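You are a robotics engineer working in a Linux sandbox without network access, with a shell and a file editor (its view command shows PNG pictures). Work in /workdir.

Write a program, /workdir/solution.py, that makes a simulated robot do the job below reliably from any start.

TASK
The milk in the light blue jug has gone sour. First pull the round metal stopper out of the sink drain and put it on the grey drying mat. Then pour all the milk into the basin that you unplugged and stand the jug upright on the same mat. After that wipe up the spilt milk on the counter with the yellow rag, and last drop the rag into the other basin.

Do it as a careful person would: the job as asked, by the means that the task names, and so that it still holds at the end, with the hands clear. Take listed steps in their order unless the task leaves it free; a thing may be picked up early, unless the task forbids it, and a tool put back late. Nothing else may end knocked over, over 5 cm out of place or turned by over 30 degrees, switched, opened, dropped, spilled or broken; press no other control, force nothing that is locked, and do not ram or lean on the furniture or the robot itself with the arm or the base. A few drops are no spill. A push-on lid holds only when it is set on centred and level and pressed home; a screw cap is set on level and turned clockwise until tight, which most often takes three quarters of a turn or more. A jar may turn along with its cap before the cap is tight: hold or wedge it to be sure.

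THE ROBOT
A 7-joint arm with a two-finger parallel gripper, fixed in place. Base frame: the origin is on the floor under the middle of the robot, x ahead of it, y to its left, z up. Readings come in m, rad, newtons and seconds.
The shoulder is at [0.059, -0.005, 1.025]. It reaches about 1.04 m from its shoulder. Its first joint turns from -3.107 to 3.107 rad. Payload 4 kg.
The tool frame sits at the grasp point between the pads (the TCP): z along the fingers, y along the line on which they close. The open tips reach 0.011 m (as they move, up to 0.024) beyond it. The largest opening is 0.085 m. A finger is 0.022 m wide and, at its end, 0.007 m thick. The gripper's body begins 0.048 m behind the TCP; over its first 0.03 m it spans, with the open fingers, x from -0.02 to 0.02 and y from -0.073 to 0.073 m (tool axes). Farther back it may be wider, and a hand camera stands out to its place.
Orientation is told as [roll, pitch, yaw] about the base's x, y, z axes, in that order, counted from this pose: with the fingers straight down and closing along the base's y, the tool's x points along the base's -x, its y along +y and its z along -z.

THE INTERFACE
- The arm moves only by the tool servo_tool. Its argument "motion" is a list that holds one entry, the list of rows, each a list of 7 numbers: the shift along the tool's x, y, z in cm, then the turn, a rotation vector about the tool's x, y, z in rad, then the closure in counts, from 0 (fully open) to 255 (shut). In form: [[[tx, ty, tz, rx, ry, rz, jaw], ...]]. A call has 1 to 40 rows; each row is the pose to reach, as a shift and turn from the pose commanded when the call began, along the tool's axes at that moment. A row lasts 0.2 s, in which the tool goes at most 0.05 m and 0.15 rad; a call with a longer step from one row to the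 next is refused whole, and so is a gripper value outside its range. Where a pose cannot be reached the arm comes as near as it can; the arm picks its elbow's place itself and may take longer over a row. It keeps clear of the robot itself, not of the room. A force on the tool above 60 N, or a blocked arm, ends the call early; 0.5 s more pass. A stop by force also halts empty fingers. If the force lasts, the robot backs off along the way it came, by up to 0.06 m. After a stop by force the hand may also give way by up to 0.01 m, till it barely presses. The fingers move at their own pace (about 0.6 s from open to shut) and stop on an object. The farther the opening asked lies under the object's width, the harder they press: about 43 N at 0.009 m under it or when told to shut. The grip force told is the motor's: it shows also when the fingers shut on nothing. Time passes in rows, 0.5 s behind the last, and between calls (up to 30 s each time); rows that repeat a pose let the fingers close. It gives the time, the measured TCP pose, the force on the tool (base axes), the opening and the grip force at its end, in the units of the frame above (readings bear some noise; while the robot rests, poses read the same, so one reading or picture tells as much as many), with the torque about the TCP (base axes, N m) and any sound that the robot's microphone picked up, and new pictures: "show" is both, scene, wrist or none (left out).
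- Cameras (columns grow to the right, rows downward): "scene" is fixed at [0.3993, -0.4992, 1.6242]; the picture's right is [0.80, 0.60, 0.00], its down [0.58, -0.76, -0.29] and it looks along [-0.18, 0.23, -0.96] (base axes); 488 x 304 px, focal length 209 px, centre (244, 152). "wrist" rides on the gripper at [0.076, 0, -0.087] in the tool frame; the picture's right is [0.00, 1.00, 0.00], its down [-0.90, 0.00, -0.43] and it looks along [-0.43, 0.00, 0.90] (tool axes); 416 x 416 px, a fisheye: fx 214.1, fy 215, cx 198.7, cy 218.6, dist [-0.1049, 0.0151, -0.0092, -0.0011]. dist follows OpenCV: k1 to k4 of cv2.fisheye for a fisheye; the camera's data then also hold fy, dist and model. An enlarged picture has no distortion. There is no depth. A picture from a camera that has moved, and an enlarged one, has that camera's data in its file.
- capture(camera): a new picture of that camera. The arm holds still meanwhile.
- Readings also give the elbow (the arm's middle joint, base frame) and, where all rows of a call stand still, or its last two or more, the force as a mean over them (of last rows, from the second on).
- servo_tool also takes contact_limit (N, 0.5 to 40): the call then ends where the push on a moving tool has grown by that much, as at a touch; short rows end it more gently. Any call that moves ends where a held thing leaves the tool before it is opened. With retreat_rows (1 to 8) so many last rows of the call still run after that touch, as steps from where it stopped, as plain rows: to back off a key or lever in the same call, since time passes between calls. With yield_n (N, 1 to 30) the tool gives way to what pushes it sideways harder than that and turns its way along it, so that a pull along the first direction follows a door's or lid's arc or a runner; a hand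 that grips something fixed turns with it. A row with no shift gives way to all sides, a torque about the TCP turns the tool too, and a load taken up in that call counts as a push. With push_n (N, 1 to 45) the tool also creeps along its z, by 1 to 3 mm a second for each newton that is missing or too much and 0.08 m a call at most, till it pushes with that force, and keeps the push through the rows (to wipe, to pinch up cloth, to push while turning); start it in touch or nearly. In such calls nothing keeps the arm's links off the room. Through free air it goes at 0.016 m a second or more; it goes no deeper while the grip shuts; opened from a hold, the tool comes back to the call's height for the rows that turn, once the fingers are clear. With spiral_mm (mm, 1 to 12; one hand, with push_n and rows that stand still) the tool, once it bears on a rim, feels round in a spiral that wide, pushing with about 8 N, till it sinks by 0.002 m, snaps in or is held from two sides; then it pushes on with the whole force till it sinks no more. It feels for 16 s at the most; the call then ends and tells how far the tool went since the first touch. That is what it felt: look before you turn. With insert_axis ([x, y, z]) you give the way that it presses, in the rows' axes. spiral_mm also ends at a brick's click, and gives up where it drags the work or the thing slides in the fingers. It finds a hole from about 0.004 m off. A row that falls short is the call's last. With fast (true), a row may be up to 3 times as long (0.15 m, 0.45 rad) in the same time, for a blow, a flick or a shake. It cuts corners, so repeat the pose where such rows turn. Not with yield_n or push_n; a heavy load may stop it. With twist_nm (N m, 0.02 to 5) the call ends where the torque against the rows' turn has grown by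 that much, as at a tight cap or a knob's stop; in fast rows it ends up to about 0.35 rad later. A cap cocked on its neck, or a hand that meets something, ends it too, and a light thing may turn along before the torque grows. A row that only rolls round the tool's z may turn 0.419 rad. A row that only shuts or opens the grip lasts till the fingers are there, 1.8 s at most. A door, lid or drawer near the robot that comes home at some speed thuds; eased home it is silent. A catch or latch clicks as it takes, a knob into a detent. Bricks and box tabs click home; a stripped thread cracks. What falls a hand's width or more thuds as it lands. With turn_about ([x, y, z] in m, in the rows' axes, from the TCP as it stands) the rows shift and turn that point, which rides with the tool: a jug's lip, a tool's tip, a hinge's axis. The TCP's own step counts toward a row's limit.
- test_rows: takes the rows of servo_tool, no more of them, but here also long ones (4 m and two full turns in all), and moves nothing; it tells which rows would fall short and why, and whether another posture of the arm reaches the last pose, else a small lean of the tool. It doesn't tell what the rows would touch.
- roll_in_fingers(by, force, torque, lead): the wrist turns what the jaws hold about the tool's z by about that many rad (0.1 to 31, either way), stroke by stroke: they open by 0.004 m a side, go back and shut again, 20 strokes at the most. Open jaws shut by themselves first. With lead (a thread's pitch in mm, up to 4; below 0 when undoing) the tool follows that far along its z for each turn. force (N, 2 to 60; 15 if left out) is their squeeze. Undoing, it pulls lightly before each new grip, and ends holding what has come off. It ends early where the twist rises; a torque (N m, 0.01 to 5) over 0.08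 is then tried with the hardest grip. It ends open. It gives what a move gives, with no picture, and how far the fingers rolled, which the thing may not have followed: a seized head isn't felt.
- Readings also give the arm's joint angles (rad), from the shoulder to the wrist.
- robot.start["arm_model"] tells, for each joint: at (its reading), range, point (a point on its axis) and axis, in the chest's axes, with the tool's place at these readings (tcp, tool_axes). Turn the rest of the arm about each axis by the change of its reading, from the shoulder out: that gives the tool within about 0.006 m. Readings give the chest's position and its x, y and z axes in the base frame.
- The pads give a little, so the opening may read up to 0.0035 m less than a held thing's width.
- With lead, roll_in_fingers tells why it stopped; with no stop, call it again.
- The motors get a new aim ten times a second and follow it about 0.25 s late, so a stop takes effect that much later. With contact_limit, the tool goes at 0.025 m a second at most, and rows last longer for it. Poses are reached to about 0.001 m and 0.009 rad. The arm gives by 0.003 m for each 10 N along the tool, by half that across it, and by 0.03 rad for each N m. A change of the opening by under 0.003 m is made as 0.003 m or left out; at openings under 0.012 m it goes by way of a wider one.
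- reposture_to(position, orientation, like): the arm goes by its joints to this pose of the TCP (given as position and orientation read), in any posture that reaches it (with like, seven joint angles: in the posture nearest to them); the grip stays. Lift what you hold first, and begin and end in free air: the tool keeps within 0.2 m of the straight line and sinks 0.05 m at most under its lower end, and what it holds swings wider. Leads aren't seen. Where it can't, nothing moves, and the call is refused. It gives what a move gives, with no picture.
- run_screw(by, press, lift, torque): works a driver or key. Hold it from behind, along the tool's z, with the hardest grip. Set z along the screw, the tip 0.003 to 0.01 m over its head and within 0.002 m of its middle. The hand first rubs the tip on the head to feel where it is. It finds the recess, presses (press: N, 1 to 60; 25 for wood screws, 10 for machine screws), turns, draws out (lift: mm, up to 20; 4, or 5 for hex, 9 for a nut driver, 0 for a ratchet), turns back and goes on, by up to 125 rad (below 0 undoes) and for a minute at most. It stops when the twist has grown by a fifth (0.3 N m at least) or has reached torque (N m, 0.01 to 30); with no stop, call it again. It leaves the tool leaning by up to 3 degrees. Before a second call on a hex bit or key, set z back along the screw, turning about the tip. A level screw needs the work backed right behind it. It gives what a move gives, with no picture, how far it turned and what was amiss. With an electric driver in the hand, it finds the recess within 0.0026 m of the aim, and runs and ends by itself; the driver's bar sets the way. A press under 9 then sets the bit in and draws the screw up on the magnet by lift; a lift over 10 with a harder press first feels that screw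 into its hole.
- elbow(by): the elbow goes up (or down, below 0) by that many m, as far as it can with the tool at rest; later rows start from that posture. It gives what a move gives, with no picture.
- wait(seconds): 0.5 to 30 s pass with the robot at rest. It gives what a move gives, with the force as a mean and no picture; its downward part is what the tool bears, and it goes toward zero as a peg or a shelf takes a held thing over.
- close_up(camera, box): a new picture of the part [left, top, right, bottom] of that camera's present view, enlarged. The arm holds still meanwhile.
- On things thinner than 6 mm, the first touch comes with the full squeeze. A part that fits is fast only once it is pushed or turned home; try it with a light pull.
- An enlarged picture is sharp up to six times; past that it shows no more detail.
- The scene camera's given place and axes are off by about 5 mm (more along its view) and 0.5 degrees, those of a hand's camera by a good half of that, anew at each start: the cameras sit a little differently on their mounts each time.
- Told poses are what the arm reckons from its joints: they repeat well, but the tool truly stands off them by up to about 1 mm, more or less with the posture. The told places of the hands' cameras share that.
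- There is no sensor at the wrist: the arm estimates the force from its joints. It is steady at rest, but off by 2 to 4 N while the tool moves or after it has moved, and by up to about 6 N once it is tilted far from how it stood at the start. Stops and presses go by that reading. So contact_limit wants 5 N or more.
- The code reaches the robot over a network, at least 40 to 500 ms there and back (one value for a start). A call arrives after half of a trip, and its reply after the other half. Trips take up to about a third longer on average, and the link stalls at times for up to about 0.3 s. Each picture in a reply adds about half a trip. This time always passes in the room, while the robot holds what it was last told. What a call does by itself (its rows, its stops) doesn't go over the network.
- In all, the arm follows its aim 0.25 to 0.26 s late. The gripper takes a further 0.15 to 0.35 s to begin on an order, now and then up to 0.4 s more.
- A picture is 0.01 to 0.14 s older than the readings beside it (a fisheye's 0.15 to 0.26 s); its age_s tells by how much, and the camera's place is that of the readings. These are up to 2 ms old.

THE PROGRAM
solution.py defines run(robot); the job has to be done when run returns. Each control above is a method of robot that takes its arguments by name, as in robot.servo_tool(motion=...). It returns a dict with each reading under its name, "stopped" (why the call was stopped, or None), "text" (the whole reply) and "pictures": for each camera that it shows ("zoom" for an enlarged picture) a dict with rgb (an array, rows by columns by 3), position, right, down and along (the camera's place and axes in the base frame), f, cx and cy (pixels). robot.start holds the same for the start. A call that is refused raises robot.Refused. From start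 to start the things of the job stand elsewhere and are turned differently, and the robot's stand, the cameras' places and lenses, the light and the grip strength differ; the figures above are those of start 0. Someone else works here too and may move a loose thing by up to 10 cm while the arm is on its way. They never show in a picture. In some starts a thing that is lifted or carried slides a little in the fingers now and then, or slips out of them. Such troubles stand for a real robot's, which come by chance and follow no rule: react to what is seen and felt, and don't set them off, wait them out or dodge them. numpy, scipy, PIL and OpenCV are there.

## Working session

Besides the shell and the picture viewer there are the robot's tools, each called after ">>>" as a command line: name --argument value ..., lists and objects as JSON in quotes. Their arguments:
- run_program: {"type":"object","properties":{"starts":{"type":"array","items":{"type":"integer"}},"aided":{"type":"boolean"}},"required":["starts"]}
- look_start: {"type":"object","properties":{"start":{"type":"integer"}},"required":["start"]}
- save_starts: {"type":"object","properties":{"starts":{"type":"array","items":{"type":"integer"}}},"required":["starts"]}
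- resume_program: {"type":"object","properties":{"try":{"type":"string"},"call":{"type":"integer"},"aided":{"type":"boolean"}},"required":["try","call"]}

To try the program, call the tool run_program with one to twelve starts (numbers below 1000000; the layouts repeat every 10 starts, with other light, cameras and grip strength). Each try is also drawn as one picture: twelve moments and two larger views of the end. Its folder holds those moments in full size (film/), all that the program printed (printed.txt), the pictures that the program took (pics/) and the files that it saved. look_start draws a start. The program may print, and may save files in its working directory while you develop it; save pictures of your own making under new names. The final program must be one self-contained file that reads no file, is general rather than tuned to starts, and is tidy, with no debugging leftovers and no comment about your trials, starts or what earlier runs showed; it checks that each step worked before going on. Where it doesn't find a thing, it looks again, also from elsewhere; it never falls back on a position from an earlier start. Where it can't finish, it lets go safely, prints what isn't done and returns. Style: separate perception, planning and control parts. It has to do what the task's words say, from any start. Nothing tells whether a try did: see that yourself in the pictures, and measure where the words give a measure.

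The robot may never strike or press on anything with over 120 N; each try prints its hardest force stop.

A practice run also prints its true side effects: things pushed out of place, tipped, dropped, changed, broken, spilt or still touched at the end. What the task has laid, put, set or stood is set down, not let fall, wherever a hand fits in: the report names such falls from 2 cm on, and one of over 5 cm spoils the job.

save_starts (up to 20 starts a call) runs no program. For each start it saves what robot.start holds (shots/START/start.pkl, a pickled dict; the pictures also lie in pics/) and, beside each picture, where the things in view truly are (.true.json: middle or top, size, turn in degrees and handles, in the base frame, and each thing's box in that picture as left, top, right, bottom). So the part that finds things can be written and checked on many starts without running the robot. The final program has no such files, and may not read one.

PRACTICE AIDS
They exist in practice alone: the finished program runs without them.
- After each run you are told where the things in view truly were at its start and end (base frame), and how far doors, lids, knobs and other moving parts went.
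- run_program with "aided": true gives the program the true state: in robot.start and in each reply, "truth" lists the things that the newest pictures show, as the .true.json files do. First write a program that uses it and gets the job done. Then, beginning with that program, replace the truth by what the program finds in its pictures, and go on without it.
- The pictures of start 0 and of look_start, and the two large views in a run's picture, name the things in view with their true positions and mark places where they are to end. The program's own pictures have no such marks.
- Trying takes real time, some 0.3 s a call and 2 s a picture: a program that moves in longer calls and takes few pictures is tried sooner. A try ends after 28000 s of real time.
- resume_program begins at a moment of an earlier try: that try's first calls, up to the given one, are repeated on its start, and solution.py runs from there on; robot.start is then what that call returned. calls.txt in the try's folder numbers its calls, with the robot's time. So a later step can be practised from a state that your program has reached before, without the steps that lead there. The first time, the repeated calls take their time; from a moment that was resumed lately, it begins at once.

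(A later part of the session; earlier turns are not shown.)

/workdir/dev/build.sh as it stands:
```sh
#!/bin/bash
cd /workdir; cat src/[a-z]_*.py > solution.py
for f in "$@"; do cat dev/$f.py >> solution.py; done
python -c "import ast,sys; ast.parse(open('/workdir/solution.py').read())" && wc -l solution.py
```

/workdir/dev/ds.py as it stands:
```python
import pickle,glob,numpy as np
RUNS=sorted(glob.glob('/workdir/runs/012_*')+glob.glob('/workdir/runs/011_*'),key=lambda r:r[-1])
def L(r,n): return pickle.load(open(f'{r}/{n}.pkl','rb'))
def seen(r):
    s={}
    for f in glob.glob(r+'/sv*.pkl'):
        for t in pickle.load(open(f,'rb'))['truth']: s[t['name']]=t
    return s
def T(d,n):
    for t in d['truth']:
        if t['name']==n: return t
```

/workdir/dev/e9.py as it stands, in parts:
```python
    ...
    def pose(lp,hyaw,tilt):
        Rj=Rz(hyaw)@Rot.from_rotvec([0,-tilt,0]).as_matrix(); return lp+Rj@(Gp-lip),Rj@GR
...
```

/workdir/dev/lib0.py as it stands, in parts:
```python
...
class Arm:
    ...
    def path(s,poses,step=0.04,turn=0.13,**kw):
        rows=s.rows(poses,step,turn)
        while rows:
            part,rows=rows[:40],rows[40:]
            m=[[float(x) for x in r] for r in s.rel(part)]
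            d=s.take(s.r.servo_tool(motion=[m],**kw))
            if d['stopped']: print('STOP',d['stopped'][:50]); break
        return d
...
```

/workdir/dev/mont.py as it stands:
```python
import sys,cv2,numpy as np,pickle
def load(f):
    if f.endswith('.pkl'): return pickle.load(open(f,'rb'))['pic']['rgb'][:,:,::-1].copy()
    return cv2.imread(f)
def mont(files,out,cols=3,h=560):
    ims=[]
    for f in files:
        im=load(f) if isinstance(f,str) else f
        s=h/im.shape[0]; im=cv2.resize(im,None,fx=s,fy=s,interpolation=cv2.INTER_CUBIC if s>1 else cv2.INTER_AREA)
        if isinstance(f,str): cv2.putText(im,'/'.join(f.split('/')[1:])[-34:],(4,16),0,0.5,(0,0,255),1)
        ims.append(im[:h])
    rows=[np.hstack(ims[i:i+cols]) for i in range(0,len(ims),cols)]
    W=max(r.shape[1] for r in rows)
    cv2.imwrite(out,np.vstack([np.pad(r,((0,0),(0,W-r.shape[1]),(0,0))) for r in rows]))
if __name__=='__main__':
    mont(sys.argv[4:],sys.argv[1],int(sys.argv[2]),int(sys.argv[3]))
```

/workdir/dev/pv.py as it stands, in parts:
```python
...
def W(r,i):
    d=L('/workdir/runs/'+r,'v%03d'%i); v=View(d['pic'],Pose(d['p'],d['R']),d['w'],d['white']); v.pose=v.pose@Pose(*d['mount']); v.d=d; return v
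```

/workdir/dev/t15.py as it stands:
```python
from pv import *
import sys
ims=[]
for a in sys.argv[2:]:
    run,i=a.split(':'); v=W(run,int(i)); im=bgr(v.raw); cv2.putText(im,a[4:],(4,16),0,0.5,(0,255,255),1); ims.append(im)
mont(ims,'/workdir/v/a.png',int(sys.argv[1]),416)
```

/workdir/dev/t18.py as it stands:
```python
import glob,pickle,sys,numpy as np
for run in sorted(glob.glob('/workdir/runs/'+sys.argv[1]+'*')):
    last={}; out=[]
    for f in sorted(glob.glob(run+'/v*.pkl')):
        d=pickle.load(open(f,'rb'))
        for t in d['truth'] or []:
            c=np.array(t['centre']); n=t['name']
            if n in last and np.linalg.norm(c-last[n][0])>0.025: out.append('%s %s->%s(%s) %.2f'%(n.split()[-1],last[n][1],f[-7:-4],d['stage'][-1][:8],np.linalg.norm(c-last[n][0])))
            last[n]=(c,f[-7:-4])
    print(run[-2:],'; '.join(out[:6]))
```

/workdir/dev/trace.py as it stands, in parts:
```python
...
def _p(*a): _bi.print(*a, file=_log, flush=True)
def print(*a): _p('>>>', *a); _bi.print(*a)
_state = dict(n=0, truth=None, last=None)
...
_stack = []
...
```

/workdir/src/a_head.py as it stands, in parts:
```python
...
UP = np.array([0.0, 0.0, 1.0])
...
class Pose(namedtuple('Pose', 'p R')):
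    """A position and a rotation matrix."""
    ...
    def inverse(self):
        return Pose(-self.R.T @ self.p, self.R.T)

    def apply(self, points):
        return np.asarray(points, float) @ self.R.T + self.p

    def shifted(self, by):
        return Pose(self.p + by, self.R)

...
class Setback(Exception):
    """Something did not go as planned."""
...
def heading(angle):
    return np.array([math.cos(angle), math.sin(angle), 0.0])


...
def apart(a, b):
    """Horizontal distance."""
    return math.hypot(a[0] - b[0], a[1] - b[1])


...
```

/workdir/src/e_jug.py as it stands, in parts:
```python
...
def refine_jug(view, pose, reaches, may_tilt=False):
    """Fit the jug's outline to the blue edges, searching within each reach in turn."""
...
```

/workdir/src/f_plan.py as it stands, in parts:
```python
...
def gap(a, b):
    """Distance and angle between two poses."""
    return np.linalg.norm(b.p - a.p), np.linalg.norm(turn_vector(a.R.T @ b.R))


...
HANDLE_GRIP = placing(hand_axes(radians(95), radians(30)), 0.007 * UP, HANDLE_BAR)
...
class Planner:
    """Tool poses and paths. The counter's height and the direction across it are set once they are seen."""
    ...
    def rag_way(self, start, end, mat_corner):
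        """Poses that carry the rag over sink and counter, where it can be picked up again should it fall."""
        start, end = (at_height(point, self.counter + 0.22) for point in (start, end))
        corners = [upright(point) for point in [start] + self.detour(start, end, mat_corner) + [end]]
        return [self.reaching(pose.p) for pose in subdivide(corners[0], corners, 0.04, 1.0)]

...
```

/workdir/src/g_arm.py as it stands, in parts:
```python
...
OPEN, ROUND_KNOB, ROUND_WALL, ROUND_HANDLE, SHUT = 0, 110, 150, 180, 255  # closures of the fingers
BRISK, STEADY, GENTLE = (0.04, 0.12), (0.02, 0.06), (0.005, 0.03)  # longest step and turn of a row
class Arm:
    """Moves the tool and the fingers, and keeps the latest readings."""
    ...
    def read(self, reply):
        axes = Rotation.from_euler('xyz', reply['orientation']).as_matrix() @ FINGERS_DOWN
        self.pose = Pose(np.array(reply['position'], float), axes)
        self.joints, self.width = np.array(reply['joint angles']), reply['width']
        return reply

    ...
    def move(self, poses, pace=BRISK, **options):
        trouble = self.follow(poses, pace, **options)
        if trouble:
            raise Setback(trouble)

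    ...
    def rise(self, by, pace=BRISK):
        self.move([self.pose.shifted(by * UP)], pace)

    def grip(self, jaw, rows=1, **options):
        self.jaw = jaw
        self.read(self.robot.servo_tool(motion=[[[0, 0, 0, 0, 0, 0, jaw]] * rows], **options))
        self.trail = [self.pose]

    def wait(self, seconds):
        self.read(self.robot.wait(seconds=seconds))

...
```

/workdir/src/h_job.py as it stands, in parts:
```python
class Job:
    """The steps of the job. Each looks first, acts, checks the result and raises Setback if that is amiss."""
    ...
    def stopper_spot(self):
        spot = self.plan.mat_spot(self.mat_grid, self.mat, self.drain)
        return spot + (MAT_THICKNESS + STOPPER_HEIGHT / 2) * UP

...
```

```bash
cd /workdir/dev; cat > faults.py <<'E'


# ---- development faults ----
_STARTS = [[0.3183, -0.2004], [0.3299, 0.1814], [0.2568, -0.274], [0.4007, -0.1646], [0.2273, -0.2998], [0.3623, 0.1003], [0.373, -0.0532], [0.3763, -0.0144], [0.1174, 0.3573], [0.3647, -0.0919]]
def _fault(name):
    f = _state.get('faults', [])
    for x in f:
        if x[0] == name:
            f.remove(x); _p('!!! FAULT', x); return x[1] if len(x) > 1 else True
def _drop(arm, jaw=0):
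    keep = arm.jaw
    arm.read(arm.robot.servo_tool(motion=[[[0, 0, 0, 0, 0, 0, jaw]] * 4]))
    arm.wait(1.0)
    arm.read(arm.robot.servo_tool(motion=[[[0, 0, 0, 0, 0, 0, keep]]]))
    _p('   dropped at', arm.pose.p, 'width', arm.width)
_init = Job.__init__
def _in(self, robot):
    _init(self, robot)
    k = int(np.argmin([apart(s, robot.start['position']) for s in _STARTS]))
    _state['faults'] = list(_TABLE.get(k, [])); _p('layout', k, 'faults', _state['faults'])
Job.__init__ = _in
_carry = Job.carry_rag
def _cr(self, goal):
    share = _fault('rag_to_spill' if _stack[-1] == 'wipe_up' else 'rag_to_basin')
    if share:
        way = self.plan.rag_way(self.arm.pose.p, goal.p, self.stopper_spot())
        self.arm.move(way[:max(1, int(share * len(way)))]); _drop(self.arm)
        raise Setback('injected: the held thing left the tool')
    _carry(self, goal)
Job.carry_rag = _cr
_wiping = Planner.wiping
_move = Arm.move
def _mv(self, poses, pace=BRISK, **k):
    if 'push_n' in k and _fault('rag_wiping'):
        _move(self, poses[:3], pace, **k); self.rise(0.06); _drop(self); raise Setback('injected: the held thing left the tool')
    _move(self, poses, pace, **k)
Arm.move = _mv
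_check = Job.check_grip
def _cg(self, grip):
    if _stack[-1] == 'take_jug' and _fault('jug_lift'):
        _drop(self.arm, ROUND_HANDLE)
    if _stack[-1] == 'take_jug' and _fault('jug_lift_out'):
        self.arm.grip(ROUND_HANDLE); self.arm.wait(1); raise Setback('injected: the held thing left the tool')
    if _stack[-1] == 'pour' and _fault('jug_basin'): raise Setback('injected: the jug has swung')
    if _stack[-1] == 'put_jug_on_mat' and _fault('jug_mat'): raise Setback('injected: the jug has swung')
    return _check(self, grip)
Job.check_grip = _cg
_locate = Job.locate_jug
def _lj(self):
    a = _fault('jug_mem')
    if a: self.jug_places = [p + 0.1 * heading(a) for p in self.jug_places]
    jug, full = _locate(self)
    a = _fault('jug_moved')
    if a:
        jug = jug.shifted(a[1] * heading(self.plan.inward + a[0])); self.jug_places = [jug.p]
    return jug, full
Job.locate_jug = _lj
_takerag = Job.take_rag
def _tr2(self):
    a = _fault('rag_mem')
    if a: self.rag = self.rag + 0.1 * heading(self.plan.inward + a)
    _takerag(self)
Job.take_rag = _tr2
_put = Job.put_stopper_on_mat
def _ps(self):
    h = _fault('stopper_basin')
    if h:
        self.stopper = self.stopper_spot()
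        self.arm.move([self.arm.pose.shifted(h[0] * UP + h[1] * heading(self.plan.inward + 1.57))]); _drop(self.arm, ROUND_KNOB); raise Setback('injected: the held thing left the tool')
    _put(self)
Job.put_stopper_on_mat = _ps
E
cat > table.py <<'E'
_TABLE = {
 0: [('stopper_basin', (0.0, 0.0)), ('jug_basin',), ('rag_to_spill', 0.25)],
 1: [('jug_mem', 1.0), ('jug_lift',), ('rag_to_spill', 0.6)],
 2: [('jug_moved', (3.14, 0.09)), ('jug_mat',), ('rag_wiping',)],
 3: [('stopper_basin', (0.04, 0.08)), ('jug_lift_out',), ('rag_to_basin', 0.3)],
 7: [('jug_moved', (1.57, 0.03)), ('rag_mem', 3.14), ('rag_to_basin', 0.7)],
 8: [('jug_moved', (-1.0, 0.06)), ('jug_basin',), ('rag_to_spill', 0.85)],
}
E
./build.sh trace table faults
```

```text
1612 solution.py
```

>>> run_program --starts '[40,41,42,43,47,48]' --aided true

```text
start 40: the program ran to its end; ended at 386 s after 207 calls; force stops 0; side effects: none; picture: runs/020_start40/film.png
truly, at the start (base frame, m): sink stopper middle [0.38, -0.493, 0.742], turned -45.0 degrees; drying mat middle [0.763, -0.093, 0.917], turned -46.0 degrees; milk jug middle [0.502, 0.153, 0.975], turned 9.0 degrees; washing-up sink middle [0.38, -0.493, 0.811], turned -45.0 degrees; yellow rag middle [0.175, -0.566, 0.915], its own corners [[0.098, -0.528, 0.884], [0.207, -0.639, 0.881], [0.253, -0.602, 0.896], [0.144, -0.49, 0.894]], 47% lying open; disposer sink middle [0.1, -0.772, 0.824], turned -45.0 degrees
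truly, at the end (base frame, m): sink stopper middle [0.529, -0.083, 0.935], turned -13.0 degrees; drying mat middle [0.763, -0.093, 0.917], turned -46.0 degrees; milk jug middle [0.62, -0.194, 0.979], turned -145.0 degrees; washing-up sink middle [0.38, -0.493, 0.811], turned -45.0 degrees; yellow rag middle [0.095, -0.654, 0.759], its own corners [[0.074, -0.703, 0.748], [0.165, -0.65, 0.749], [0.067, -0.602, 0.748], [0.05, -0.646, 0.748]], 45% lying open; disposer sink middle [0.1, -0.772, 0.824], turned -45.0 degrees; loofah scrubber middle [0.259, -0.646, 0.938]
truly, parts that move: faucet lever turns from 0 (shut) to 28 (open) degrees: -0 at the start, -0 to -0 on the way, -0 at the end; faucet spout turns from -45 (shut) to 45 (open) degrees: 33 at the start, 33 to 33 on the way, 33 at the end; range front right burner dial turns from 0 (shut) to 240 (open) degrees: 0 at the start, 0 to 0 on the way, 0 at the end; range back right burner dial turns from 0 (shut) to 240 (open) degrees: 0 at the start, 0 to 0 on the way, 0 at the end; faucet mixer turns from -40 (shut) to 40 (open) degrees: 30 at the start, 30 to 30 on the way, 30 at the end; disposer plate turns from 0 (shut) to 360 (open) degrees: 0 at the start, 0 to 0 on the way, 0 at the end; narrow drawer slides from 0 (shut) to 420 (open) mm: 0 at the start, 0 to 0 on the way, 0 at the end
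All steps are done.

start 41: the program ran to its end; ended at 422 s after 193 calls; force stops 0; side effects: none; picture: runs/020_start41/film.png
truly, at the start (base frame, m): sink stopper middle [0.617, 0.12, 0.742], turned 0.0 degrees; drying mat middle [0.646, 0.615, 0.917], turned -1.0 degrees; milk jug middle [0.239, 0.554, 0.975], turned 0.0 degrees; washing-up sink middle [0.617, 0.12, 0.811], turned 0.0 degrees; yellow rag middle [0.524, -0.076, 0.915], its own corners [[0.443, -0.104, 0.884], [0.598, -0.106, 0.881], [0.604, -0.047, 0.896], [0.448, -0.044, 0.894]], 47% lying open; disposer sink middle [0.617, -0.275, 0.824], turned 0.0 degrees; loofah scrubber middle [0.64, -0.074, 0.938]; faucet lever middle [0.833, -0.075, 1.063], turned to -0.0 degrees (shut 0.0, open 28.0); faucet spout middle [0.824, -0.085, 1.008], turned to 33.0 degrees (shut -45.0, open 45.0)
truly, at the end (base frame, m): sink stopper middle [0.479, 0.455, 0.935], turned 8.0 degrees; drying mat middle [0.646, 0.615, 0.917], turned -1.0 degrees; milk jug middle [0.625, 0.44, 0.979], turned -89.0 degrees; washing-up sink middle [0.617, 0.12, 0.811], turned 0.0 degrees; yellow rag middle [0.53, -0.195, 0.758], its own corners [[0.566, -0.249, 0.748], [0.592, -0.147, 0.749], [0.476, -0.181, 0.748], [0.503, -0.218, 0.749]], 47% lying open; disposer sink middle [0.617, -0.275, 0.824], turned 0.0 degrees; loofah scrubber middle [0.64, -0.074, 0.938]; faucet lever middle [0.833, -0.075, 1.063], turned to -0.0 degrees (shut 0.0, open 28.0); faucet spout middle [0.824, -0.085, 1.008], turned to 33.0 degrees (shut -45.0, open 45.0)
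truly, parts that move: faucet lever turns from 0 (shut) to 28 (open) degrees: -0 at the start, -0 to -0 on the way, -0 at the end; faucet spout turns from -45 (shut) to 45 (open) degrees: 33 at the start, 33 to 33 on the way, 33 at the end; faucet mixer turns from -40 (shut) to 40 (open) degrees: 30 at the start, 30 to 30 on the way, 30 at the end; first sink cabinet door turns from 0 (shut) to 90 (open) degrees: 0 at the start, 0 to 0 on the way, 0 at the end; narrow drawer slides from 0 (shut) to 420 (open) mm: 0 at the start, 0 to 0 on the way, 0 at the end; disposer plate turns from 0 (shut) to 360 (open) degrees: 0 at the start, 0 to 0 on the way, 0 at the end
All steps are done.

start 42: the program ran to its end; ended at 414 s after 196 calls; force stops 0; side effects: none; picture: runs/020_start42/film.png
truly, at the start (base frame, m): sink stopper middle [0.451, -0.493, 0.742], turned -45.0 degrees; drying mat middle [0.867, -0.059, 0.917], turned -46.0 degrees; milk jug middle [0.549, 0.107, 0.975], turned -52.0 degrees; washing-up sink middle [0.451, -0.493, 0.811], turned -45.0 degrees; yellow rag middle [0.246, -0.566, 0.915], its own corners [[0.169, -0.528, 0.884], [0.278, -0.639, 0.881], [0.324, -0.602, 0.896], [0.215, -0.49, 0.894]], 47% lying open; disposer sink middle [0.171, -0.772, 0.824], turned -45.0 degrees; loofah scrubber middle [0.33, -0.646, 0.938]
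truly, at the end (base frame, m): sink stopper middle [0.638, -0.057, 0.935], turned -20.0 degrees; drying mat middle [0.867, -0.059, 0.917], turned -46.0 degrees; milk jug middle [0.736, -0.166, 0.979], turned -134.0 degrees; washing-up sink middle [0.451, -0.493, 0.811], turned -45.0 degrees; yellow rag middle [0.167, -0.655, 0.758], its own corners [[0.168, -0.723, 0.748], [0.23, -0.634, 0.749], [0.176, -0.628, 0.748], [0.118, -0.648, 0.749]], 45% lying open; disposer sink middle [0.171, -0.772, 0.824], turned -45.0 degrees; loofah scrubber middle [0.33, -0.646, 0.938]
truly, parts that move: range front right burner dial turns from 0 (shut) to 240 (open) degrees: 0 at the start, 0 to 0 on the way, 0 at the end; faucet spout turns from -45 (shut) to 45 (open) degrees: 33 at the start, 33 to 33 on the way, 33 at the end; faucet lever turns from 0 (shut) to 28 (open) degrees: -0 at the start, -0 to -0 on the way, -0 at the end; disposer plate turns from 0 (shut) to 360 (open) degrees: 0 at the start, 0 to 0 on the way, 0 at the end; narrow drawer slides from 0 (shut) to 420 (open) mm: 0 at the start, 0 to 0 on the way, 0 at the end; faucet mixer turns from -40 (shut) to 40 (open) degrees: 30 at the start, 30 to 30 on the way, 30 at the end
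All steps are done.

start 43: the program ran to its end; ended at 575 s after 370 calls; force stops 0; side effects: milk jug tipped; orange rag was laid on the spill, not wiped over it; picture: runs/020_start43/film.png
truly, at the start (base frame, m): sink stopper middle [0.717, 0.02, 0.742], turned 0.0 degrees; drying mat middle [0.705, 0.581, 0.917], turned -1.0 degrees; milk jug middle [0.312, 0.562, 0.975], turned 1.0 degrees; washing-up sink middle [0.717, 0.02, 0.811], turned 0.0 degrees; yellow rag middle [0.624, -0.176, 0.915], its own corners [[0.543, -0.204, 0.884], [0.698, -0.206, 0.881], [0.704, -0.147, 0.896], [0.548, -0.144, 0.894]], 47% lying open; disposer sink middle [0.717, -0.375, 0.824], turned 0.0 degrees
truly, at the end (base frame, m): sink stopper middle [0.536, 0.421, 0.935], turned 18.0 degrees; drying mat middle [0.705, 0.581, 0.917], turned -1.0 degrees; milk jug middle [0.765, 0.36, 0.957], turned -83.0 degrees; washing-up sink middle [0.717, 0.02, 0.811], turned 0.0 degrees; yellow rag middle [0.647, -0.174, 0.915], its own corners [[0.559, -0.203, 0.896], [0.713, -0.208, 0.877], [0.734, -0.146, 0.902], [0.579, -0.144, 0.882]], 50% lying open; disposer sink middle [0.717, -0.375, 0.824], turned 0.0 degrees
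truly, parts that move: faucet spout turns from -45 (shut) to 45 (open) degrees: 33 at the start, 33 to 33 on the way, 33 at the end; faucet lever turns from 0 (shut) to 28 (open) degrees: -0 at the start, -0 to -0 on the way, -0 at the end; faucet mixer turns from -40 (shut) to 40 (open) degrees: 30 at the start, 30 to 30 on the way, 30 at the end
Setback: the jug was not found
Setback: the jug was not found
Setback: the jug was not found
Setback: the jug was not found
Setback: the jug was not found
Setback: the jug was not found
Setback: the jug was not found
Not done: pour the milk away and stand the jug on the mat; wipe up the spilt milk; drop the rag into the other basin.

start 47: the program ran to its end; ended at 492 s after 254 calls; force stops 0; side effects: none; picture: runs/020_start47/film.png
truly, at the start (base frame, m): sink stopper middle [0.617, -0.08, 0.742], turned 0.0 degrees; drying mat middle [0.605, 0.498, 0.917], turned -1.0 degrees; milk jug middle [0.225, 0.475, 0.975], turned -71.0 degrees; washing-up sink middle [0.617, -0.08, 0.811], turned 0.0 degrees; yellow rag middle [0.524, -0.276, 0.915], its own corners [[0.443, -0.304, 0.884], [0.598, -0.306, 0.881], [0.604, -0.247, 0.896], [0.448, -0.244, 0.894]], 47% lying open; disposer sink middle [0.617, -0.475, 0.824], turned 0.0 degrees
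truly, at the end (base frame, m): sink stopper middle [0.438, 0.341, 0.935], turned 27.0 degrees; drying mat middle [0.605, 0.498, 0.917], turned -1.0 degrees; milk jug middle [0.575, 0.329, 0.979], turned -91.0 degrees; washing-up sink middle [0.617, -0.08, 0.811], turned 0.0 degrees; yellow rag middle [0.537, -0.392, 0.755], its own corners [[0.493, -0.387, 0.748], [0.571, -0.445, 0.749], [0.563, -0.34, 0.748], [0.455, -0.373, 0.748]], 49% lying open; disposer sink middle [0.617, -0.475, 0.824], turned 0.0 degrees; loofah scrubber middle [0.64, -0.274, 0.938]
truly, parts that move: faucet lever turns from 0 (shut) to 28 (open) degrees: -0 at the start, -0 to -0 on the way, -0 at the end; faucet spout turns from -45 (shut) to 45 (open) degrees: 33 at the start, 33 to 33 on the way, 33 at the end; faucet mixer turns from -40 (shut) to 40 (open) degrees: 30 at the start, 30 to 30 on the way, 30 at the end; first sink cabinet door turns from 0 (shut) to 90 (open) degrees: 0 at the start, 0 to 0 on the way, 0 at the end; disposer plate turns from 0 (shut) to 360 (open) degrees: 0 at the start, 0 to 0 on the way, 0 at the end; narrow drawer slides from 0 (shut) to 420 (open) mm: 0 at the start, 0 to 0 on the way, 0 at the end; hand soap pump slides from 0 (shut) to 13 (open) mm: -0 at the start, -0 to -0 on the way, -0 at the end
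Setback: injected: the held thing left the tool
Setback: the rag was not found
All steps are done.

start 48: the program ran to its end; ended at 507 s after 282 calls; force stops 0; side effects: none; picture: runs/020_start48/film.png
truly, at the start (base frame, m): sink stopper middle [0.617, 0.12, 0.742], turned 0.0 degrees; drying mat middle [0.605, 0.663, 0.917], turned -1.0 degrees; milk jug middle [0.276, 0.624, 0.975], turned 112.0 degrees; washing-up sink middle [0.617, 0.12, 0.811], turned 0.0 degrees; yellow rag middle [0.524, -0.076, 0.915], its own corners [[0.443, -0.104, 0.884], [0.598, -0.106, 0.881], [0.604, -0.047, 0.896], [0.448, -0.044, 0.894]], 47% lying open; disposer sink middle [0.617, -0.275, 0.824], turned 0.0 degrees; loofah scrubber middle [0.64, -0.074, 0.938]
truly, at the end (base frame, m): sink stopper middle [0.449, 0.498, 0.935], turned 8.0 degrees; drying mat middle [0.605, 0.663, 0.917], turned -1.0 degrees; milk jug middle [0.593, 0.485, 0.979], turned -91.0 degrees; washing-up sink middle [0.617, 0.12, 0.811], turned 0.0 degrees; yellow rag middle [0.509, -0.2, 0.759], its own corners [[0.467, -0.249, 0.748], [0.5, -0.143, 0.748], [0.585, -0.172, 0.749], [0.55, -0.204, 0.748]], 48% lying open; disposer sink middle [0.617, -0.275, 0.824], turned 0.0 degrees; loofah scrubber middle [0.64, -0.074, 0.938]; faucet lever middle [0.833, -0.075, 1.063], turned to -0.0 degrees (shut 0.0, open 28.0); faucet spout middle [0.824, -0.085, 1.008], turned to 33.0 degrees (shut -45.0, open 45.0)
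truly, parts that move: faucet lever turns from 0 (shut) to 28 (open) degrees: -0 at the start, -0 to -0 on the way, -0 at the end; faucet spout turns from -45 (shut) to 45 (open) degrees: 33 at the start, 33 to 33 on the way, 33 at the end; faucet mixer turns from -40 (shut) to 40 (open) degrees: 30 at the start, 30 to 30 on the way, 30 at the end; narrow drawer slides from 0 (shut) to 420 (open) mm: 0 at the start, 0 to 0 on the way, 0 at the end; disposer plate turns from 0 (shut) to 360 (open) degrees: 0 at the start, 0 to 0 on the way, 0 at the end; hand soap pump slides from 0 (shut) to 13 (open) mm: -0 at the start, -0 to -0 on the way, -0 at the end
Setback: the jug is not where it was
Setback: injected: the held thing left the tool
Setback: the rag was not found
All steps are done.
```

```bash
cd /workdir; grep -h "layout\|FAULT\|>>>" runs/020_*/log.txt | cut -c1-150; echo; awk '/# take_jug/,0' runs/020_start43/log.txt | head -50 | cut -c1-200
```

```text
layout 6 faults []
>>> All steps are done.
layout 9 faults []
>>> All steps are done.
layout 4 faults []
>>> All steps are done.
layout 1 faults [('jug_mem', 1.0), ('jug_lift',), ('rag_to_spill', 0.6)]
!!! FAULT ('jug_mem', 1.0)
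!!! FAULT ('jug_lift',)
>>> Setback: the jug was not found
>>> Setback: the jug was not found
>>> Setback: the jug was not found
>>> Setback: the jug was not found
>>> Setback: the jug was not found
>>> Setback: the jug was not found
>>> Setback: the jug was not found
>>> Not done: pour the milk away and stand the jug on the mat; wipe up the spilt milk; drop the rag into the other basin.
layout 1 faults [('jug_mem', 1.0), ('jug_lift',), ('rag_to_spill', 0.6)]
!!! FAULT ('jug_mem', 1.0)
!!! FAULT ('jug_lift',)
!!! FAULT ('rag_to_spill', 0.6)
>>> Setback: injected: the held thing left the tool
>>> Setback: the rag was not found
>>> All steps are done.
layout 7 faults [('jug_moved', (1.57, 0.03)), ('rag_mem', 3.14), ('rag_to_basin', 0.7)]
!!! FAULT ('jug_moved', (1.57, 0.03))
>>> Setback: the jug is not where it was
!!! FAULT ('rag_mem', 3.14)
!!! FAULT ('rag_to_basin', 0.7)
>>> Setback: injected: the held thing left the tool
>>> Setback: the rag was not found
>>> All steps are done.

# take_jug t 133.3
    mv  [0.2567, 0.4817, 1.091] F [1.1, -0.6, 4.3] w 0.0249 q [1.64, 0.41, -0.11, 1.72, 1.17, 1.31, -2.06] 
   look 16
  jugfit [0.3045 0.5675 0.9164] yaw -84.3 tilt 0.0 q 0.94 err [-1.3  1.8  1.4] yaw -0.3 truetilt 0
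    mv  [0.2549, 0.4808, 1.0107] F [0.1, -0.3, 2.6] w 0.0249 q [1.66, 0.54, -0.09, 1.82, 1.23, 1.24, -2.29] 
   look 17
  jugfit [0.3052 0.5676 0.915 ] yaw -85.2 tilt 0.0 q 0.88 err [-1.4  2.5  0. ] yaw -1.2 truetilt 0
    mv  [0.2537, 0.4825, 1.0118] F [0.7, 1.4, 3.0] w 0.0249 q [1.66, 0.55, -0.1, 1.8, 1.22, 1.25, -2.27] 
    mv {'contact_limit': 8} [0.3056, 0.4908, 0.98] F [1.7, -0.3, 3.0] w 0.0249 q [1.57, 0.6, -0.05, 1.82, 1.32, 1.13, -2.33] 
    mv  [0.305, 0.4923, 0.9816] F [-0.5, -3.4, 3.0] w 0.0243 q [1.57, 0.6, -0.05, 1.81, 1.3, 1.13, -2.32] 
    grip 255  [0.3049, 0.4937, 0.9821] F [-0.4, 0.3, 3.2] w 0.0108 g 25.8 
    mv  [0.306, 0.4926, 0.9958] F [1.7, -1.4, -4.1] w 0.0108 q [1.57, 0.58, -0.06, 1.79, 1.28, 1.15, -2.26] 
!!! FAULT ('jug_lift',)
   dropped at [0.3057 0.4929 0.9961] width 0.0147
   look 18
  jugfit [0.3081 0.5643 0.9168] yaw -88.7 tilt 1.6 q 0.98 err [-1.3  0.5  2.8] yaw -0.7 truetilt 3
# pour t 155.3
    mv  [0.5928, -0.0105, 1.0435] F [-1.9, 5.8, -0.9] w 0.0108 q [0.74, 0.57, 0.36, 1.66, 0.97, 1.17, -2.08] 
   look 19
  jugfit [ 0.6636 -0.0254  0.9763] yaw -153.3 tilt 15.5 q 0.28 err [-18.5 -48.4  84.3] yaw 82.7 truetilt 65
    mv  [0.7254, 0.0417, 1.0689] F [1.6, -0.1, 0.3] w 0.0108 q [0.7, 1.06, 0.34, 1.2, 1.38, 1.49, -0.21] 
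    mv  [0.5941, -0.0096, 1.0479] F [2.7, 0.4, -0.6] w 0.0108 q [0.77, 0.58, 0.4, 1.64, 0.96, 1.18, -2.05] 
   look 20
  jugfit [ 0.6502 -0.0088  0.9813] yaw -170.0 tilt 13.5 q 0.28 err [ 8.8  0.9 66.3] yaw 9.0 truetilt 46
# put_jug_on_mat t 190.4
    mv  [0.6771, 0.355, 1.0514] F [2.8, -0.5, -0.3] w 0.0108 q [0.88, 0.54, 0.22, 1.67, 1.62, 0.4, -2.01] 
   look 21
  jugfit [0.6564 0.4316 0.9862] yaw -71.6 tilt 12.1 q 0.11 err [ -2.1 -39.8  67.2] yaw 34.4 truetilt 46
    mv  [0.6812, 0.3511, 1.0237] F [1.5, -4.8, 11.1] w 0.0108 q [0.87, 0.59, 0.22, 1.71, 1.85, 0.42, -2.28] 
    mv {'contact_limit': 6} [0.6825, 0.3499, 1.0219] F [0.3, -1.0, 1.6] w 0.0108 q [0.85, 0.59, 0.2, 1.72, 1.91, 0.44, -2.33] stopped in row 3: the force on the tool changed by as much as was aske
    mv {'contact_limit': 8} [0.6829, 0.3496, 1.0215] F [1.8, -1.5, 2.3] w 0.0108 q [0.85, 0.59, 0.19, 1.72, 1.88, 0.44, -2.31] stopped in row 3: the force on the tool changed by as much as was aske
    grip 180  [0.6825, 0.3503, 1.0215] F [0.4, -0.5, 2.4] w 0.0249 g 0.2 
    mv  [0.6777, 0.3519, 0.9852] F [0.3, -1.7, 1.6] w 0.0249 q [0.87, 0.65, 0.2, 1.7, 1.76, 0.47, -2.24] 
    mv  [0.6268, 0.3466, 1.0956] F [-1.5, -0.2, 1.8] w 0.0249 q [0.9, 0.42, 0.12, 1.69, 1.35, 0.59, -1.75] 
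# locate_jug t 206.3
    mv  [0.6063, 0.3747, 1.1075] F [0.4, 2.1, 0.0] w 0.0249 q [0.27, 0.63, -0.71, 1.0, 0.5, 1.2, -0.27] 
   look 22
  jugfit [0.7253 0.3961 0.9461] yaw 147.7 tilt 0.0 q 0.26 err [-29.7 -35.   69.1] yaw -129.3 truetilt 92
  jugfit [0.7283 0.3574 0.8376] yaw 137.7 tilt 0.0 q 0.15 err [  9.2 -36.7 -39.4] yaw -139.3 truetilt 92
    mv  [0.0592, 0.4093, 1.221] F [0.7, 1.6, 0.1] w 0.0249 q [0.91, 0.32, -1.05, 1.07, 0.32, 1.8, -0.26] 
    mv  [0.0613, 0.4304, 1.2193] F [-0.5, 0.6, -0.1] w 0.0249 q [0.9, 0.32, -1.05, 1.08, 0.33, 1.73, -0.25] 
   look 23
    mv  [0.207, 0.4039, 1.2208] F [-0.4, 2.5, 0.7] w 0.0249 q [0.59, 0.29, -0.96, 1.08, 0.29, 1.72, -0.22] 
   look 24
    mv  [0.3365, 0.3287, 1.2196] F [-1.2, 1.9, -0.3] w 0.0249 q [0.29, 0.28, -0.87, 1.08, 0.24, 1.71, -0.2] 
   look 25
    mv  [0.4324, 0.216, 1.2195] F [0.7, 1.5, 2.1] w 0.0249 q [0.03, 0.25, -0.72, 1.09, 0.2, 1.7, -0.16] 
   look 26
    mv  [0.4837, 0.073, 1.2201] F [0.0, 1.5, 0.9] w 0.0249 q [-0.27, 0.24, -0.62, 1.08, 0.16, 1.7, -0.12] 
   look 27
```

View /workdir/runs/020_start43/film.png

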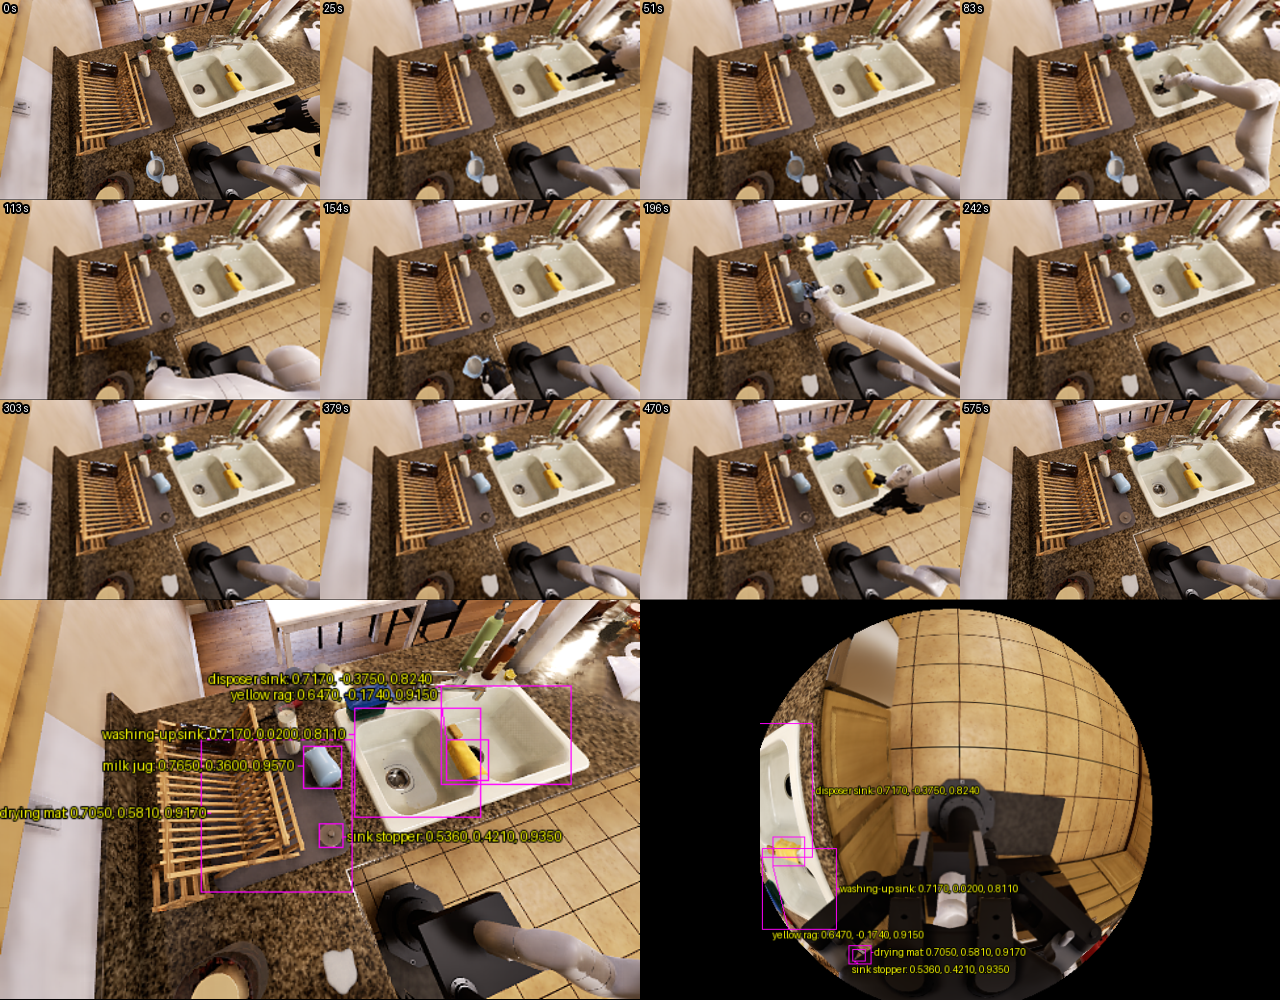

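```bash
cd /workdir/dev; python t15.py 3 020_start43:18 020_start43:19 020_start43:20 020_start47:16 020_start47:17 019_start43:19; grep -n "FAULT ('jug_lift" -A14 ../runs/020_start47/log.txt | cut -c1-160; python t18.py 020_start43; python - <<'E'
import glob,pickle,numpy as np
last=None
for f in sorted(glob.glob('/workdir/runs/020_start43/v*.pkl')):
    d=pickle.load(open(f,'rb'))
    for t in d['truth'] or []:
        if t['name']=='yellow rag' and t['centre']!=last: print(f[-8:],d['stage'],d['p'],t['centre']); last=t['centre']
E
```

```text
91:!!! FAULT ('jug_lift',)
92-   dropped at [0.2361 0.4133 0.9987] width 0.0152
93-   look 19
94-  jugfit [0.2235 0.4852 0.9163] yaw -74.2 tilt 0.2 q 0.91 err [-1.3 -2.2  2.3] yaw -0.2 truetilt 2
95-# pour t 156.8
96-    mv  [0.486, -0.0842, 1.0484] F [1.3, 0.9, -3.8] w 0.0147 q [0.27, 0.41, -0.24, 1.88, 1.09, 1.44, -2.32] 
97-   look 20
98-  jugfit [ 0.556  -0.0814  0.9627] yaw -172.9 tilt 2.4 q 0.89 err [ 1.6 -2.3  0.7] yaw -0.9 truetilt 3
99-    mv  [0.6264, -0.0535, 1.069] F [-0.5, -0.8, 0.7] w 0.0132 q [0.45, 0.92, -0.03, 1.55, 1.53, 1.78, -0.45] 
100-    mv  [0.4863, -0.084, 1.055] F [1.7, -1.5, -1.9] w 0.0132 q [0.38, 0.4, -0.1, 1.87, 1.06, 1.42, -2.29] 
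101-   look 21
102-  jugfit [ 0.5631 -0.0786  0.9765] yaw -178.9 tilt 9.7 q 0.72 err [ -2.1 -11.4   8.5] yaw 1.1 truetilt 10
103-# put_jug_on_mat t 193.6
104-    mv  [0.5556, 0.2699, 1.0565] F [-2.9, -0.5, -0.5] w 0.0132 q [0.66, 0.39, -0.33, 2.13, 1.91, 1.02, -2.35] 
105-   look 22
43 stopper 011->012(stopper_) 0.48; jug 018->019(pour) 0.65; jug 019->020(pour) 0.06; jug 020->021(put_jug_) 0.42; jug 021->022(locate_j) 0.11; lid 056->056(locate_j) 0.12
v001.pkl ['find_things'] [0.0605 0.4599 1.22  ] [0.624, -0.176, 0.915]
v020.pkl ['pour'] [ 0.5941 -0.0093  1.0478] [0.647, -0.174, 0.915]
```

View /workdir/v/a.png

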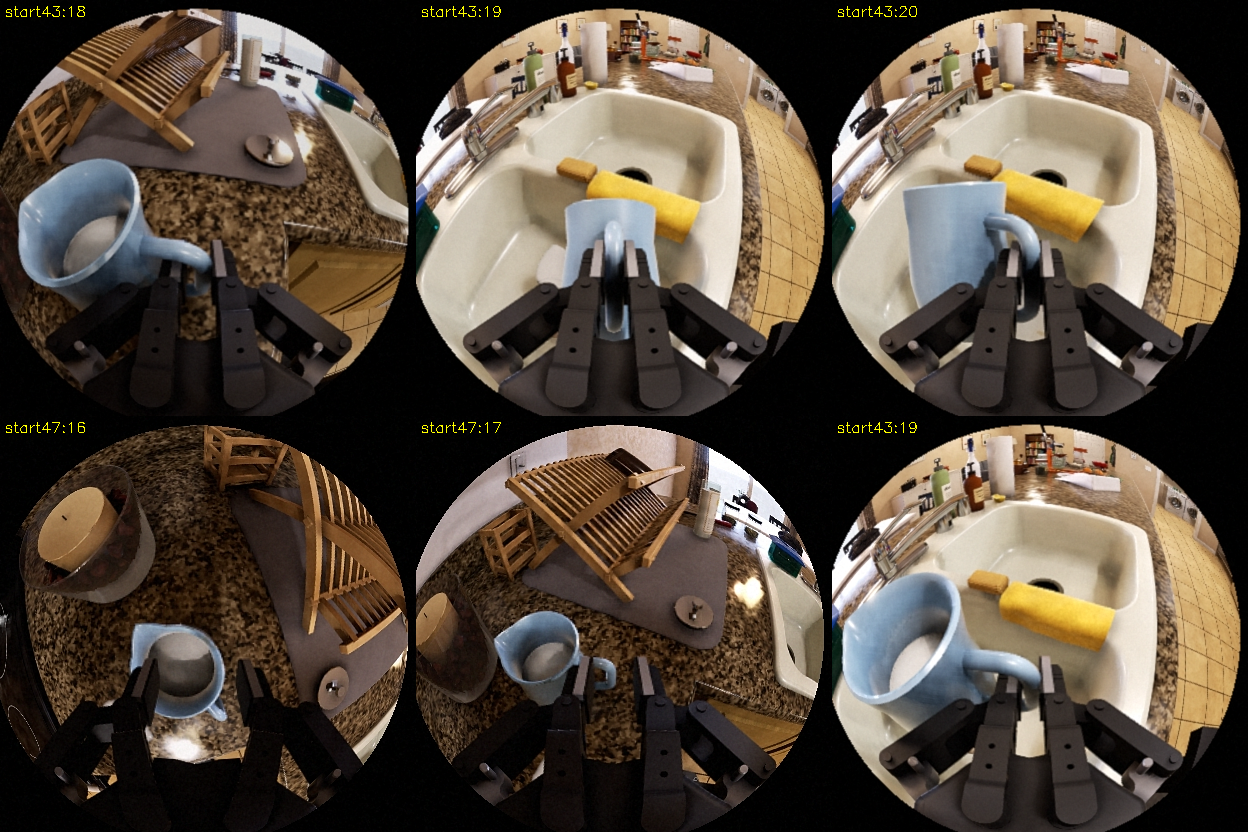

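```bash
cd /workdir/dev; cat > t22.py <<'E'
from pv import *
import os,re
for run in sorted(glob.glob('/workdir/runs/'+sys.argv[1]+'_*')):
    out=[]; ref=None
    for f in sorted(glob.glob(run+'/v*.pkl')):
        d=pickle.load(open(f,'rb'))
        if d['stage'][-1] not in('take_jug','pour','put_jug_on_mat') or d['w']>0.02: continue
        t=[x for x in d['truth'] or [] if x['name']=='milk jug']
        if not t: continue
        c=Pose(d['p'],d['R']).inverse().apply(t[0]['centre'])*1000
        if ref is None: ref=c
        v=W(os.path.basename(run),int(f[-7:-4]))
        fit=refine_jug(v,Pose(d['p'],d['R'])@HANDLE_GRIP.inverse(),(0.012,0.006,0.003),True)
        g=gap(HANDLE_GRIP,fit.pose.inverse()@Pose(d['p'],d['R']))
        out.append('%4.1f t%-2d w%.1f q%.2f %4.1f/%2.0f'%(np.linalg.norm(c-ref),t[0]['tilt'],d['w']*1000,fit.quality,g[0]*1000,np.degrees(g[1])))
    print(run[-11:],' | '.join(out))
E
python t22.py '0[12][7890]' 2>&1 | grep -v Warn
```

```text
010_start18 
/010_start5 
017_start30 
017_start31  0.0 t2  w10.9 q0.93  3.9/ 1 |  1.5 t1  w10.9 q0.80  6.1/ 2 |  0.7 t1  w10.9 q0.82  6.2/ 2 |  0.3 t1  w10.9 q0.94  7.3/ 3
017_start32  0.0 t1  w10.8 q0.85  6.1/ 3 |  4.9 t5  w10.8 q0.80 13.8/ 2 |  4.2 t4  w10.8 q0.77 15.5/ 2 |  4.8 t3  w10.8 q0.89 16.0/ 3
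017_start33  0.0 t2  w10.8 q0.98  4.8/ 2 |  5.3 t1  w10.8 q0.88  7.8/ 2 |  4.8 t2  w10.8 q0.87  7.6/ 1 |  6.1 t5  w10.8 q0.84 11.8/ 3
017_start34  0.0 t2  w10.9 q0.87  1.5/ 1 | 16.0 t12 w10.9 q0.61  8.8/14 | 15.1 t2  w10.9 q0.39 33.4/17 | 16.2 t5  w10.9 q0.43 12.9/ 5
017_start35  0.0 t2  w10.7 q0.93  5.2/ 3 |  0.4 t1  w10.7 q0.75  4.6/ 1 |  0.6 t1  w10.7 q0.76  4.0/ 1 |  0.7 t1  w10.7 q0.84  5.7/ 2
017_start36  0.0 t2  w10.8 q0.93  1.2/ 2 |  0.8 t2  w10.8 q0.81  5.8/ 2 |  1.1 t1  w10.8 q0.76  6.6/ 2 |  0.7 t1  w10.8 q0.77  3.9/ 3
017_start37  0.0 t2  w10.9 q0.90  6.1/ 3 |  1.3 t1  w10.9 q0.80  1.5/ 2 |  0.7 t1  w10.9 q0.77  0.8/ 2 |  5.2 t2  w10.9 q0.93  7.8/ 1
017_start38  0.0 t2  w10.9 q0.95  5.7/ 3 |  0.8 t1  w10.9 q0.75  6.9/ 2 |  6.1 t2  w10.9 q0.71 12.8/ 2 |  7.8 t4  w10.9 q0.87 10.9/ 3
017_start39  0.0 t2  w10.8 q0.87  6.4/ 3 |  1.0 t2  w10.8 q0.82  6.3/ 2 |  0.7 t1  w10.8 q0.83  7.1/ 2 |  1.7 t1  w10.8 q0.86  5.6/ 3
018_start30  0.0 t2  w10.8 q0.90  3.4/ 3 |  1.3 t1  w10.8 q0.79  6.2/ 3 |  1.2 t1  w10.8 q0.79  6.3/ 3 |  3.9 t1  w10.8 q0.96  7.1/ 3
018_start31  0.0 t2  w10.9 q0.88  5.0/ 2 |  0.9 t1  w10.9 q0.82  4.2/ 1 |  0.3 t1  w10.9 q0.83  4.0/ 1 |  0.8 t1  w10.9 q0.89  5.6/ 2
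018_start35  0.0 t1  w10.7 q0.96  5.2/ 2 |  0.9 t1  w10.7 q0.77  4.6/ 2 |  0.7 t1  w10.7 q0.76  5.2/ 2 |  0.7 t1  w10.7 q0.85  6.1/ 2
018_start36  0.0 t2  w10.8 q0.87  2.7/ 2 |  0.8 t1  w10.8 q0.78  8.6/ 3 |  0.5 t1  w10.8 q0.76  9.7/ 3 |  0.4 t3  w10.8 q0.83  2.9/ 4
018_start37  0.0 t2  w10.9 q0.87  4.0/ 2 |  4.9 t3  w10.9 q0.82  9.1/ 1 |  4.8 t8  w10.9 q0.77 12.9/ 5 |  5.5 t7  w10.9 q0.83 10.7/ 4
018_start38  0.0 t1  w10.9 q0.97  3.5/ 2 |  6.4 t2  w10.9 q0.71 13.6/ 2 |  6.4 t3  w10.9 q0.72 13.2/ 2 |  6.4 t3  w10.9 q0.90 10.0/ 2
018_start39  0.0 t2  w10.8 q0.86  8.2/ 4 |  0.5 t2  w10.8 q0.85  8.3/ 3 |  0.7 t1  w10.8 q0.82  8.8/ 3 |  0.9 t1  w10.8 q0.87  4.8/ 3
019_start40  0.0 t2  w10.8 q0.87  5.2/ 3 |  1.0 t1  w10.8 q0.82  7.5/ 2 |  0.7 t2  w10.8 q0.81  8.6/ 3 |  0.2 t1  w10.8 q0.97  3.9/ 2
019_start41  0.0 t2  w10.8 q0.97  4.9/ 2 |  0.5 t1  w10.8 q0.71  2.6/ 3 |  0.6 t1  w10.8 q0.67  2.2/ 3 |  0.7 t1  w10.8 q0.72  3.3/ 2
019_start42  0.0 t2  w10.9 q0.86  2.5/ 2 |  0.6 t1  w10.9 q0.84  3.2/ 2 |  0.7 t1  w10.9 q0.79  3.4/ 2 |  0.3 t1  w10.9 q0.86  3.4/ 2
019_start43  0.0 t2  w10.8 q0.98  2.0/ 2 |  4.5 t3  w10.8 q0.73  8.0/ 2 |  4.3 t2  w10.8 q0.74  8.0/ 2 |  5.6 t6  w10.8 q0.89  6.7/ 4
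019_start44  0.0 t2  w10.7 q0.86  3.2/ 2 |  0.9 t1  w10.7 q0.83  2.5/ 1 |  1.2 t1  w10.7 q0.82  3.5/ 1 |  1.7 t1  w10.7 q0.86  7.5/ 3
019_start45  0.0 t2  w10.8 q0.97  3.2/ 2 |  6.6 t4  w10.8 q0.75 14.4/ 2 |  5.3 t5  w10.8 q0.75 12.5/ 3 |  6.0 t5  w10.8 q0.89  7.9/ 4
019_start46  0.0 t1  w10.8 q0.86  4.2/ 2 |  1.0 t1  w10.8 q0.75  3.4/ 2 |  0.8 t1  w10.8 q0.78  3.4/ 2 |  1.1 t1  w10.8 q0.95  3.6/ 2
019_start47  0.0 t2  w10.8 q0.91  4.6/ 2 |  0.5 t2  w10.8 q0.82  5.6/ 2 |  0.7 t1  w10.8 q0.80  5.7/ 2 |  0.6 t2  w10.8 q0.95  3.1/ 2
019_start48  0.0 t1  w10.8 q0.97  4.8/ 2 |  0.5 t1  w10.8 q0.77  6.3/ 1 |  3.9 t4  w10.8 q0.75  9.5/ 3 |  3.0 t3  w10.8 q0.94 12.8/ 2
019_start49  0.0 t2  w10.8 q0.87  4.6/ 2 |  0.9 t1  w10.8 q0.82  7.3/ 2 |  1.0 t1  w10.8 q0.83  6.8/ 2 |  1.0 t1  w10.8 q0.77  1.8/ 3
020_start40  0.0 t2  w10.8 q0.87  5.4/ 3 |  0.4 t1  w10.8 q0.81  7.9/ 2 |  0.7 t1  w10.8 q0.81  8.5/ 3 |  1.0 t2  w10.8 q0.95  4.4/ 2
020_start41  0.0 t2  w10.8 q0.97  4.1/ 2 |  0.2 t1  w10.8 q0.71  2.7/ 3 |  0.6 t1  w10.8 q0.67  1.4/ 3 |  0.4 t1  w10.8 q0.74  1.1/ 4
020_start42  0.0 t2  w10.9 q0.87  1.8/ 2 |  0.5 t1  w10.9 q0.80  3.5/ 2 |  1.2 t1  w10.9 q0.76  3.5/ 2 |  0.3 t1  w10.9 q0.86  3.3/ 2
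020_start43  0.0 t3  w14.7 q0.98 11.1/ 3 | 70.0 t65 w10.8 q0.33 25.1/17 | 20.0 t46 w10.8 q0.30 15.6/17 | 19.9 t46 w10.8 q0.13  6.4/23
020_start47  0.0 t2  w15.2 q0.92 15.4/ 2 |  0.7 t3  w14.7 q0.88 16.4/ 3 |  6.3 t10 w13.2 q0.60 19.5/11 |  5.7 t1  w13.2 q0.82 14.2/13
020_start48  0.0 t2  w10.8 q0.97  5.0/ 2 |  0.5 t1  w10.8 q0.78  7.4/ 2 |  3.5 t1  w10.8 q0.72 10.8/ 1 |  3.3 t2  w10.8 q0.87 10.3/ 2
```

```bash
cd /workdir/dev; python - <<'E'
import pickle
d=pickle.load(open('/workdir/runs/017_start34/v019.pkl','rb'))
print([t for t in d['truth'] if t['name']=='milk jug'])
E
awk '/# take_jug/,/# locate_spill/' ../runs/017_start34/log.txt | grep -v "^    mv" | cut -c1-140;  python t15.py 4 017_start34:18 017_start34:19 017_start34:20 017_start34:21
```

```text
[{'name': 'milk jug', 'centre': [0.383, -0.396, 1.019], 'size': [0.137, 0.092, 0.12], 'yaw': 136.0, 'tilt': 12, 'foot_top_z': [0.946, 1.092], 'handles': [[0.339, -0.354, 1.029]]}]
# take_jug t 161.7
   look 16
  jugfit [0.5224 0.1948 0.9188] yaw -134.8 tilt 0.0 q 0.96 err [-0.4 -3.9  3.8] yaw 0.2 truetilt 0
   look 17
  jugfit [0.5231 0.1939 0.9173] yaw -135.7 tilt 0.0 q 0.88 err [-0.3 -2.7  2.3] yaw -0.7 truetilt 0
    grip 255  [0.466, 0.1472, 0.9837] F [-1.6, -4.2, 0.7] w 0.0113 g 23.0 
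   look 18
  jugfit [0.5231 0.1921 0.9288] yaw -134.8 tilt 1.3 q 0.87 err [-0.4 -1.4  3.8] yaw 0.2 truetilt 2
# pour t 184.2
   look 19
  jugfit [ 0.3978 -0.3943  0.96  ] yaw 137.6 tilt 10.1 q 0.68 err [  1.6 -11.5  14. ] yaw 1.6 truetilt 12
   look 20
  jugfit [ 0.4053 -0.391   0.9714] yaw 147.8 tilt 0.5 q 0.64 err [-2.3 -0.5  2.4] yaw 1.8 truetilt 2
# put_jug_on_mat t 221.9
   look 21
  jugfit [ 0.7256 -0.222   0.9741] yaw -147.3 tilt 4.7 q 0.99 err [ 1.2 -6.7  8.1] yaw -0.3 truetilt 5
    grip 180  [0.6637, -0.2574, 0.9971] F [-1.4, -6.8, 0.5] w 0.0254 g 0.1 
# locate_jug t 240.8
   look 22
  jugfit [ 0.7275 -0.2224  0.9225] yaw -145.6 tilt 0.0 q 0.91 err [-0.3 -1.6  3.5] yaw 0.4 truetilt 0
  full False
# locate_spills t 245.3
```

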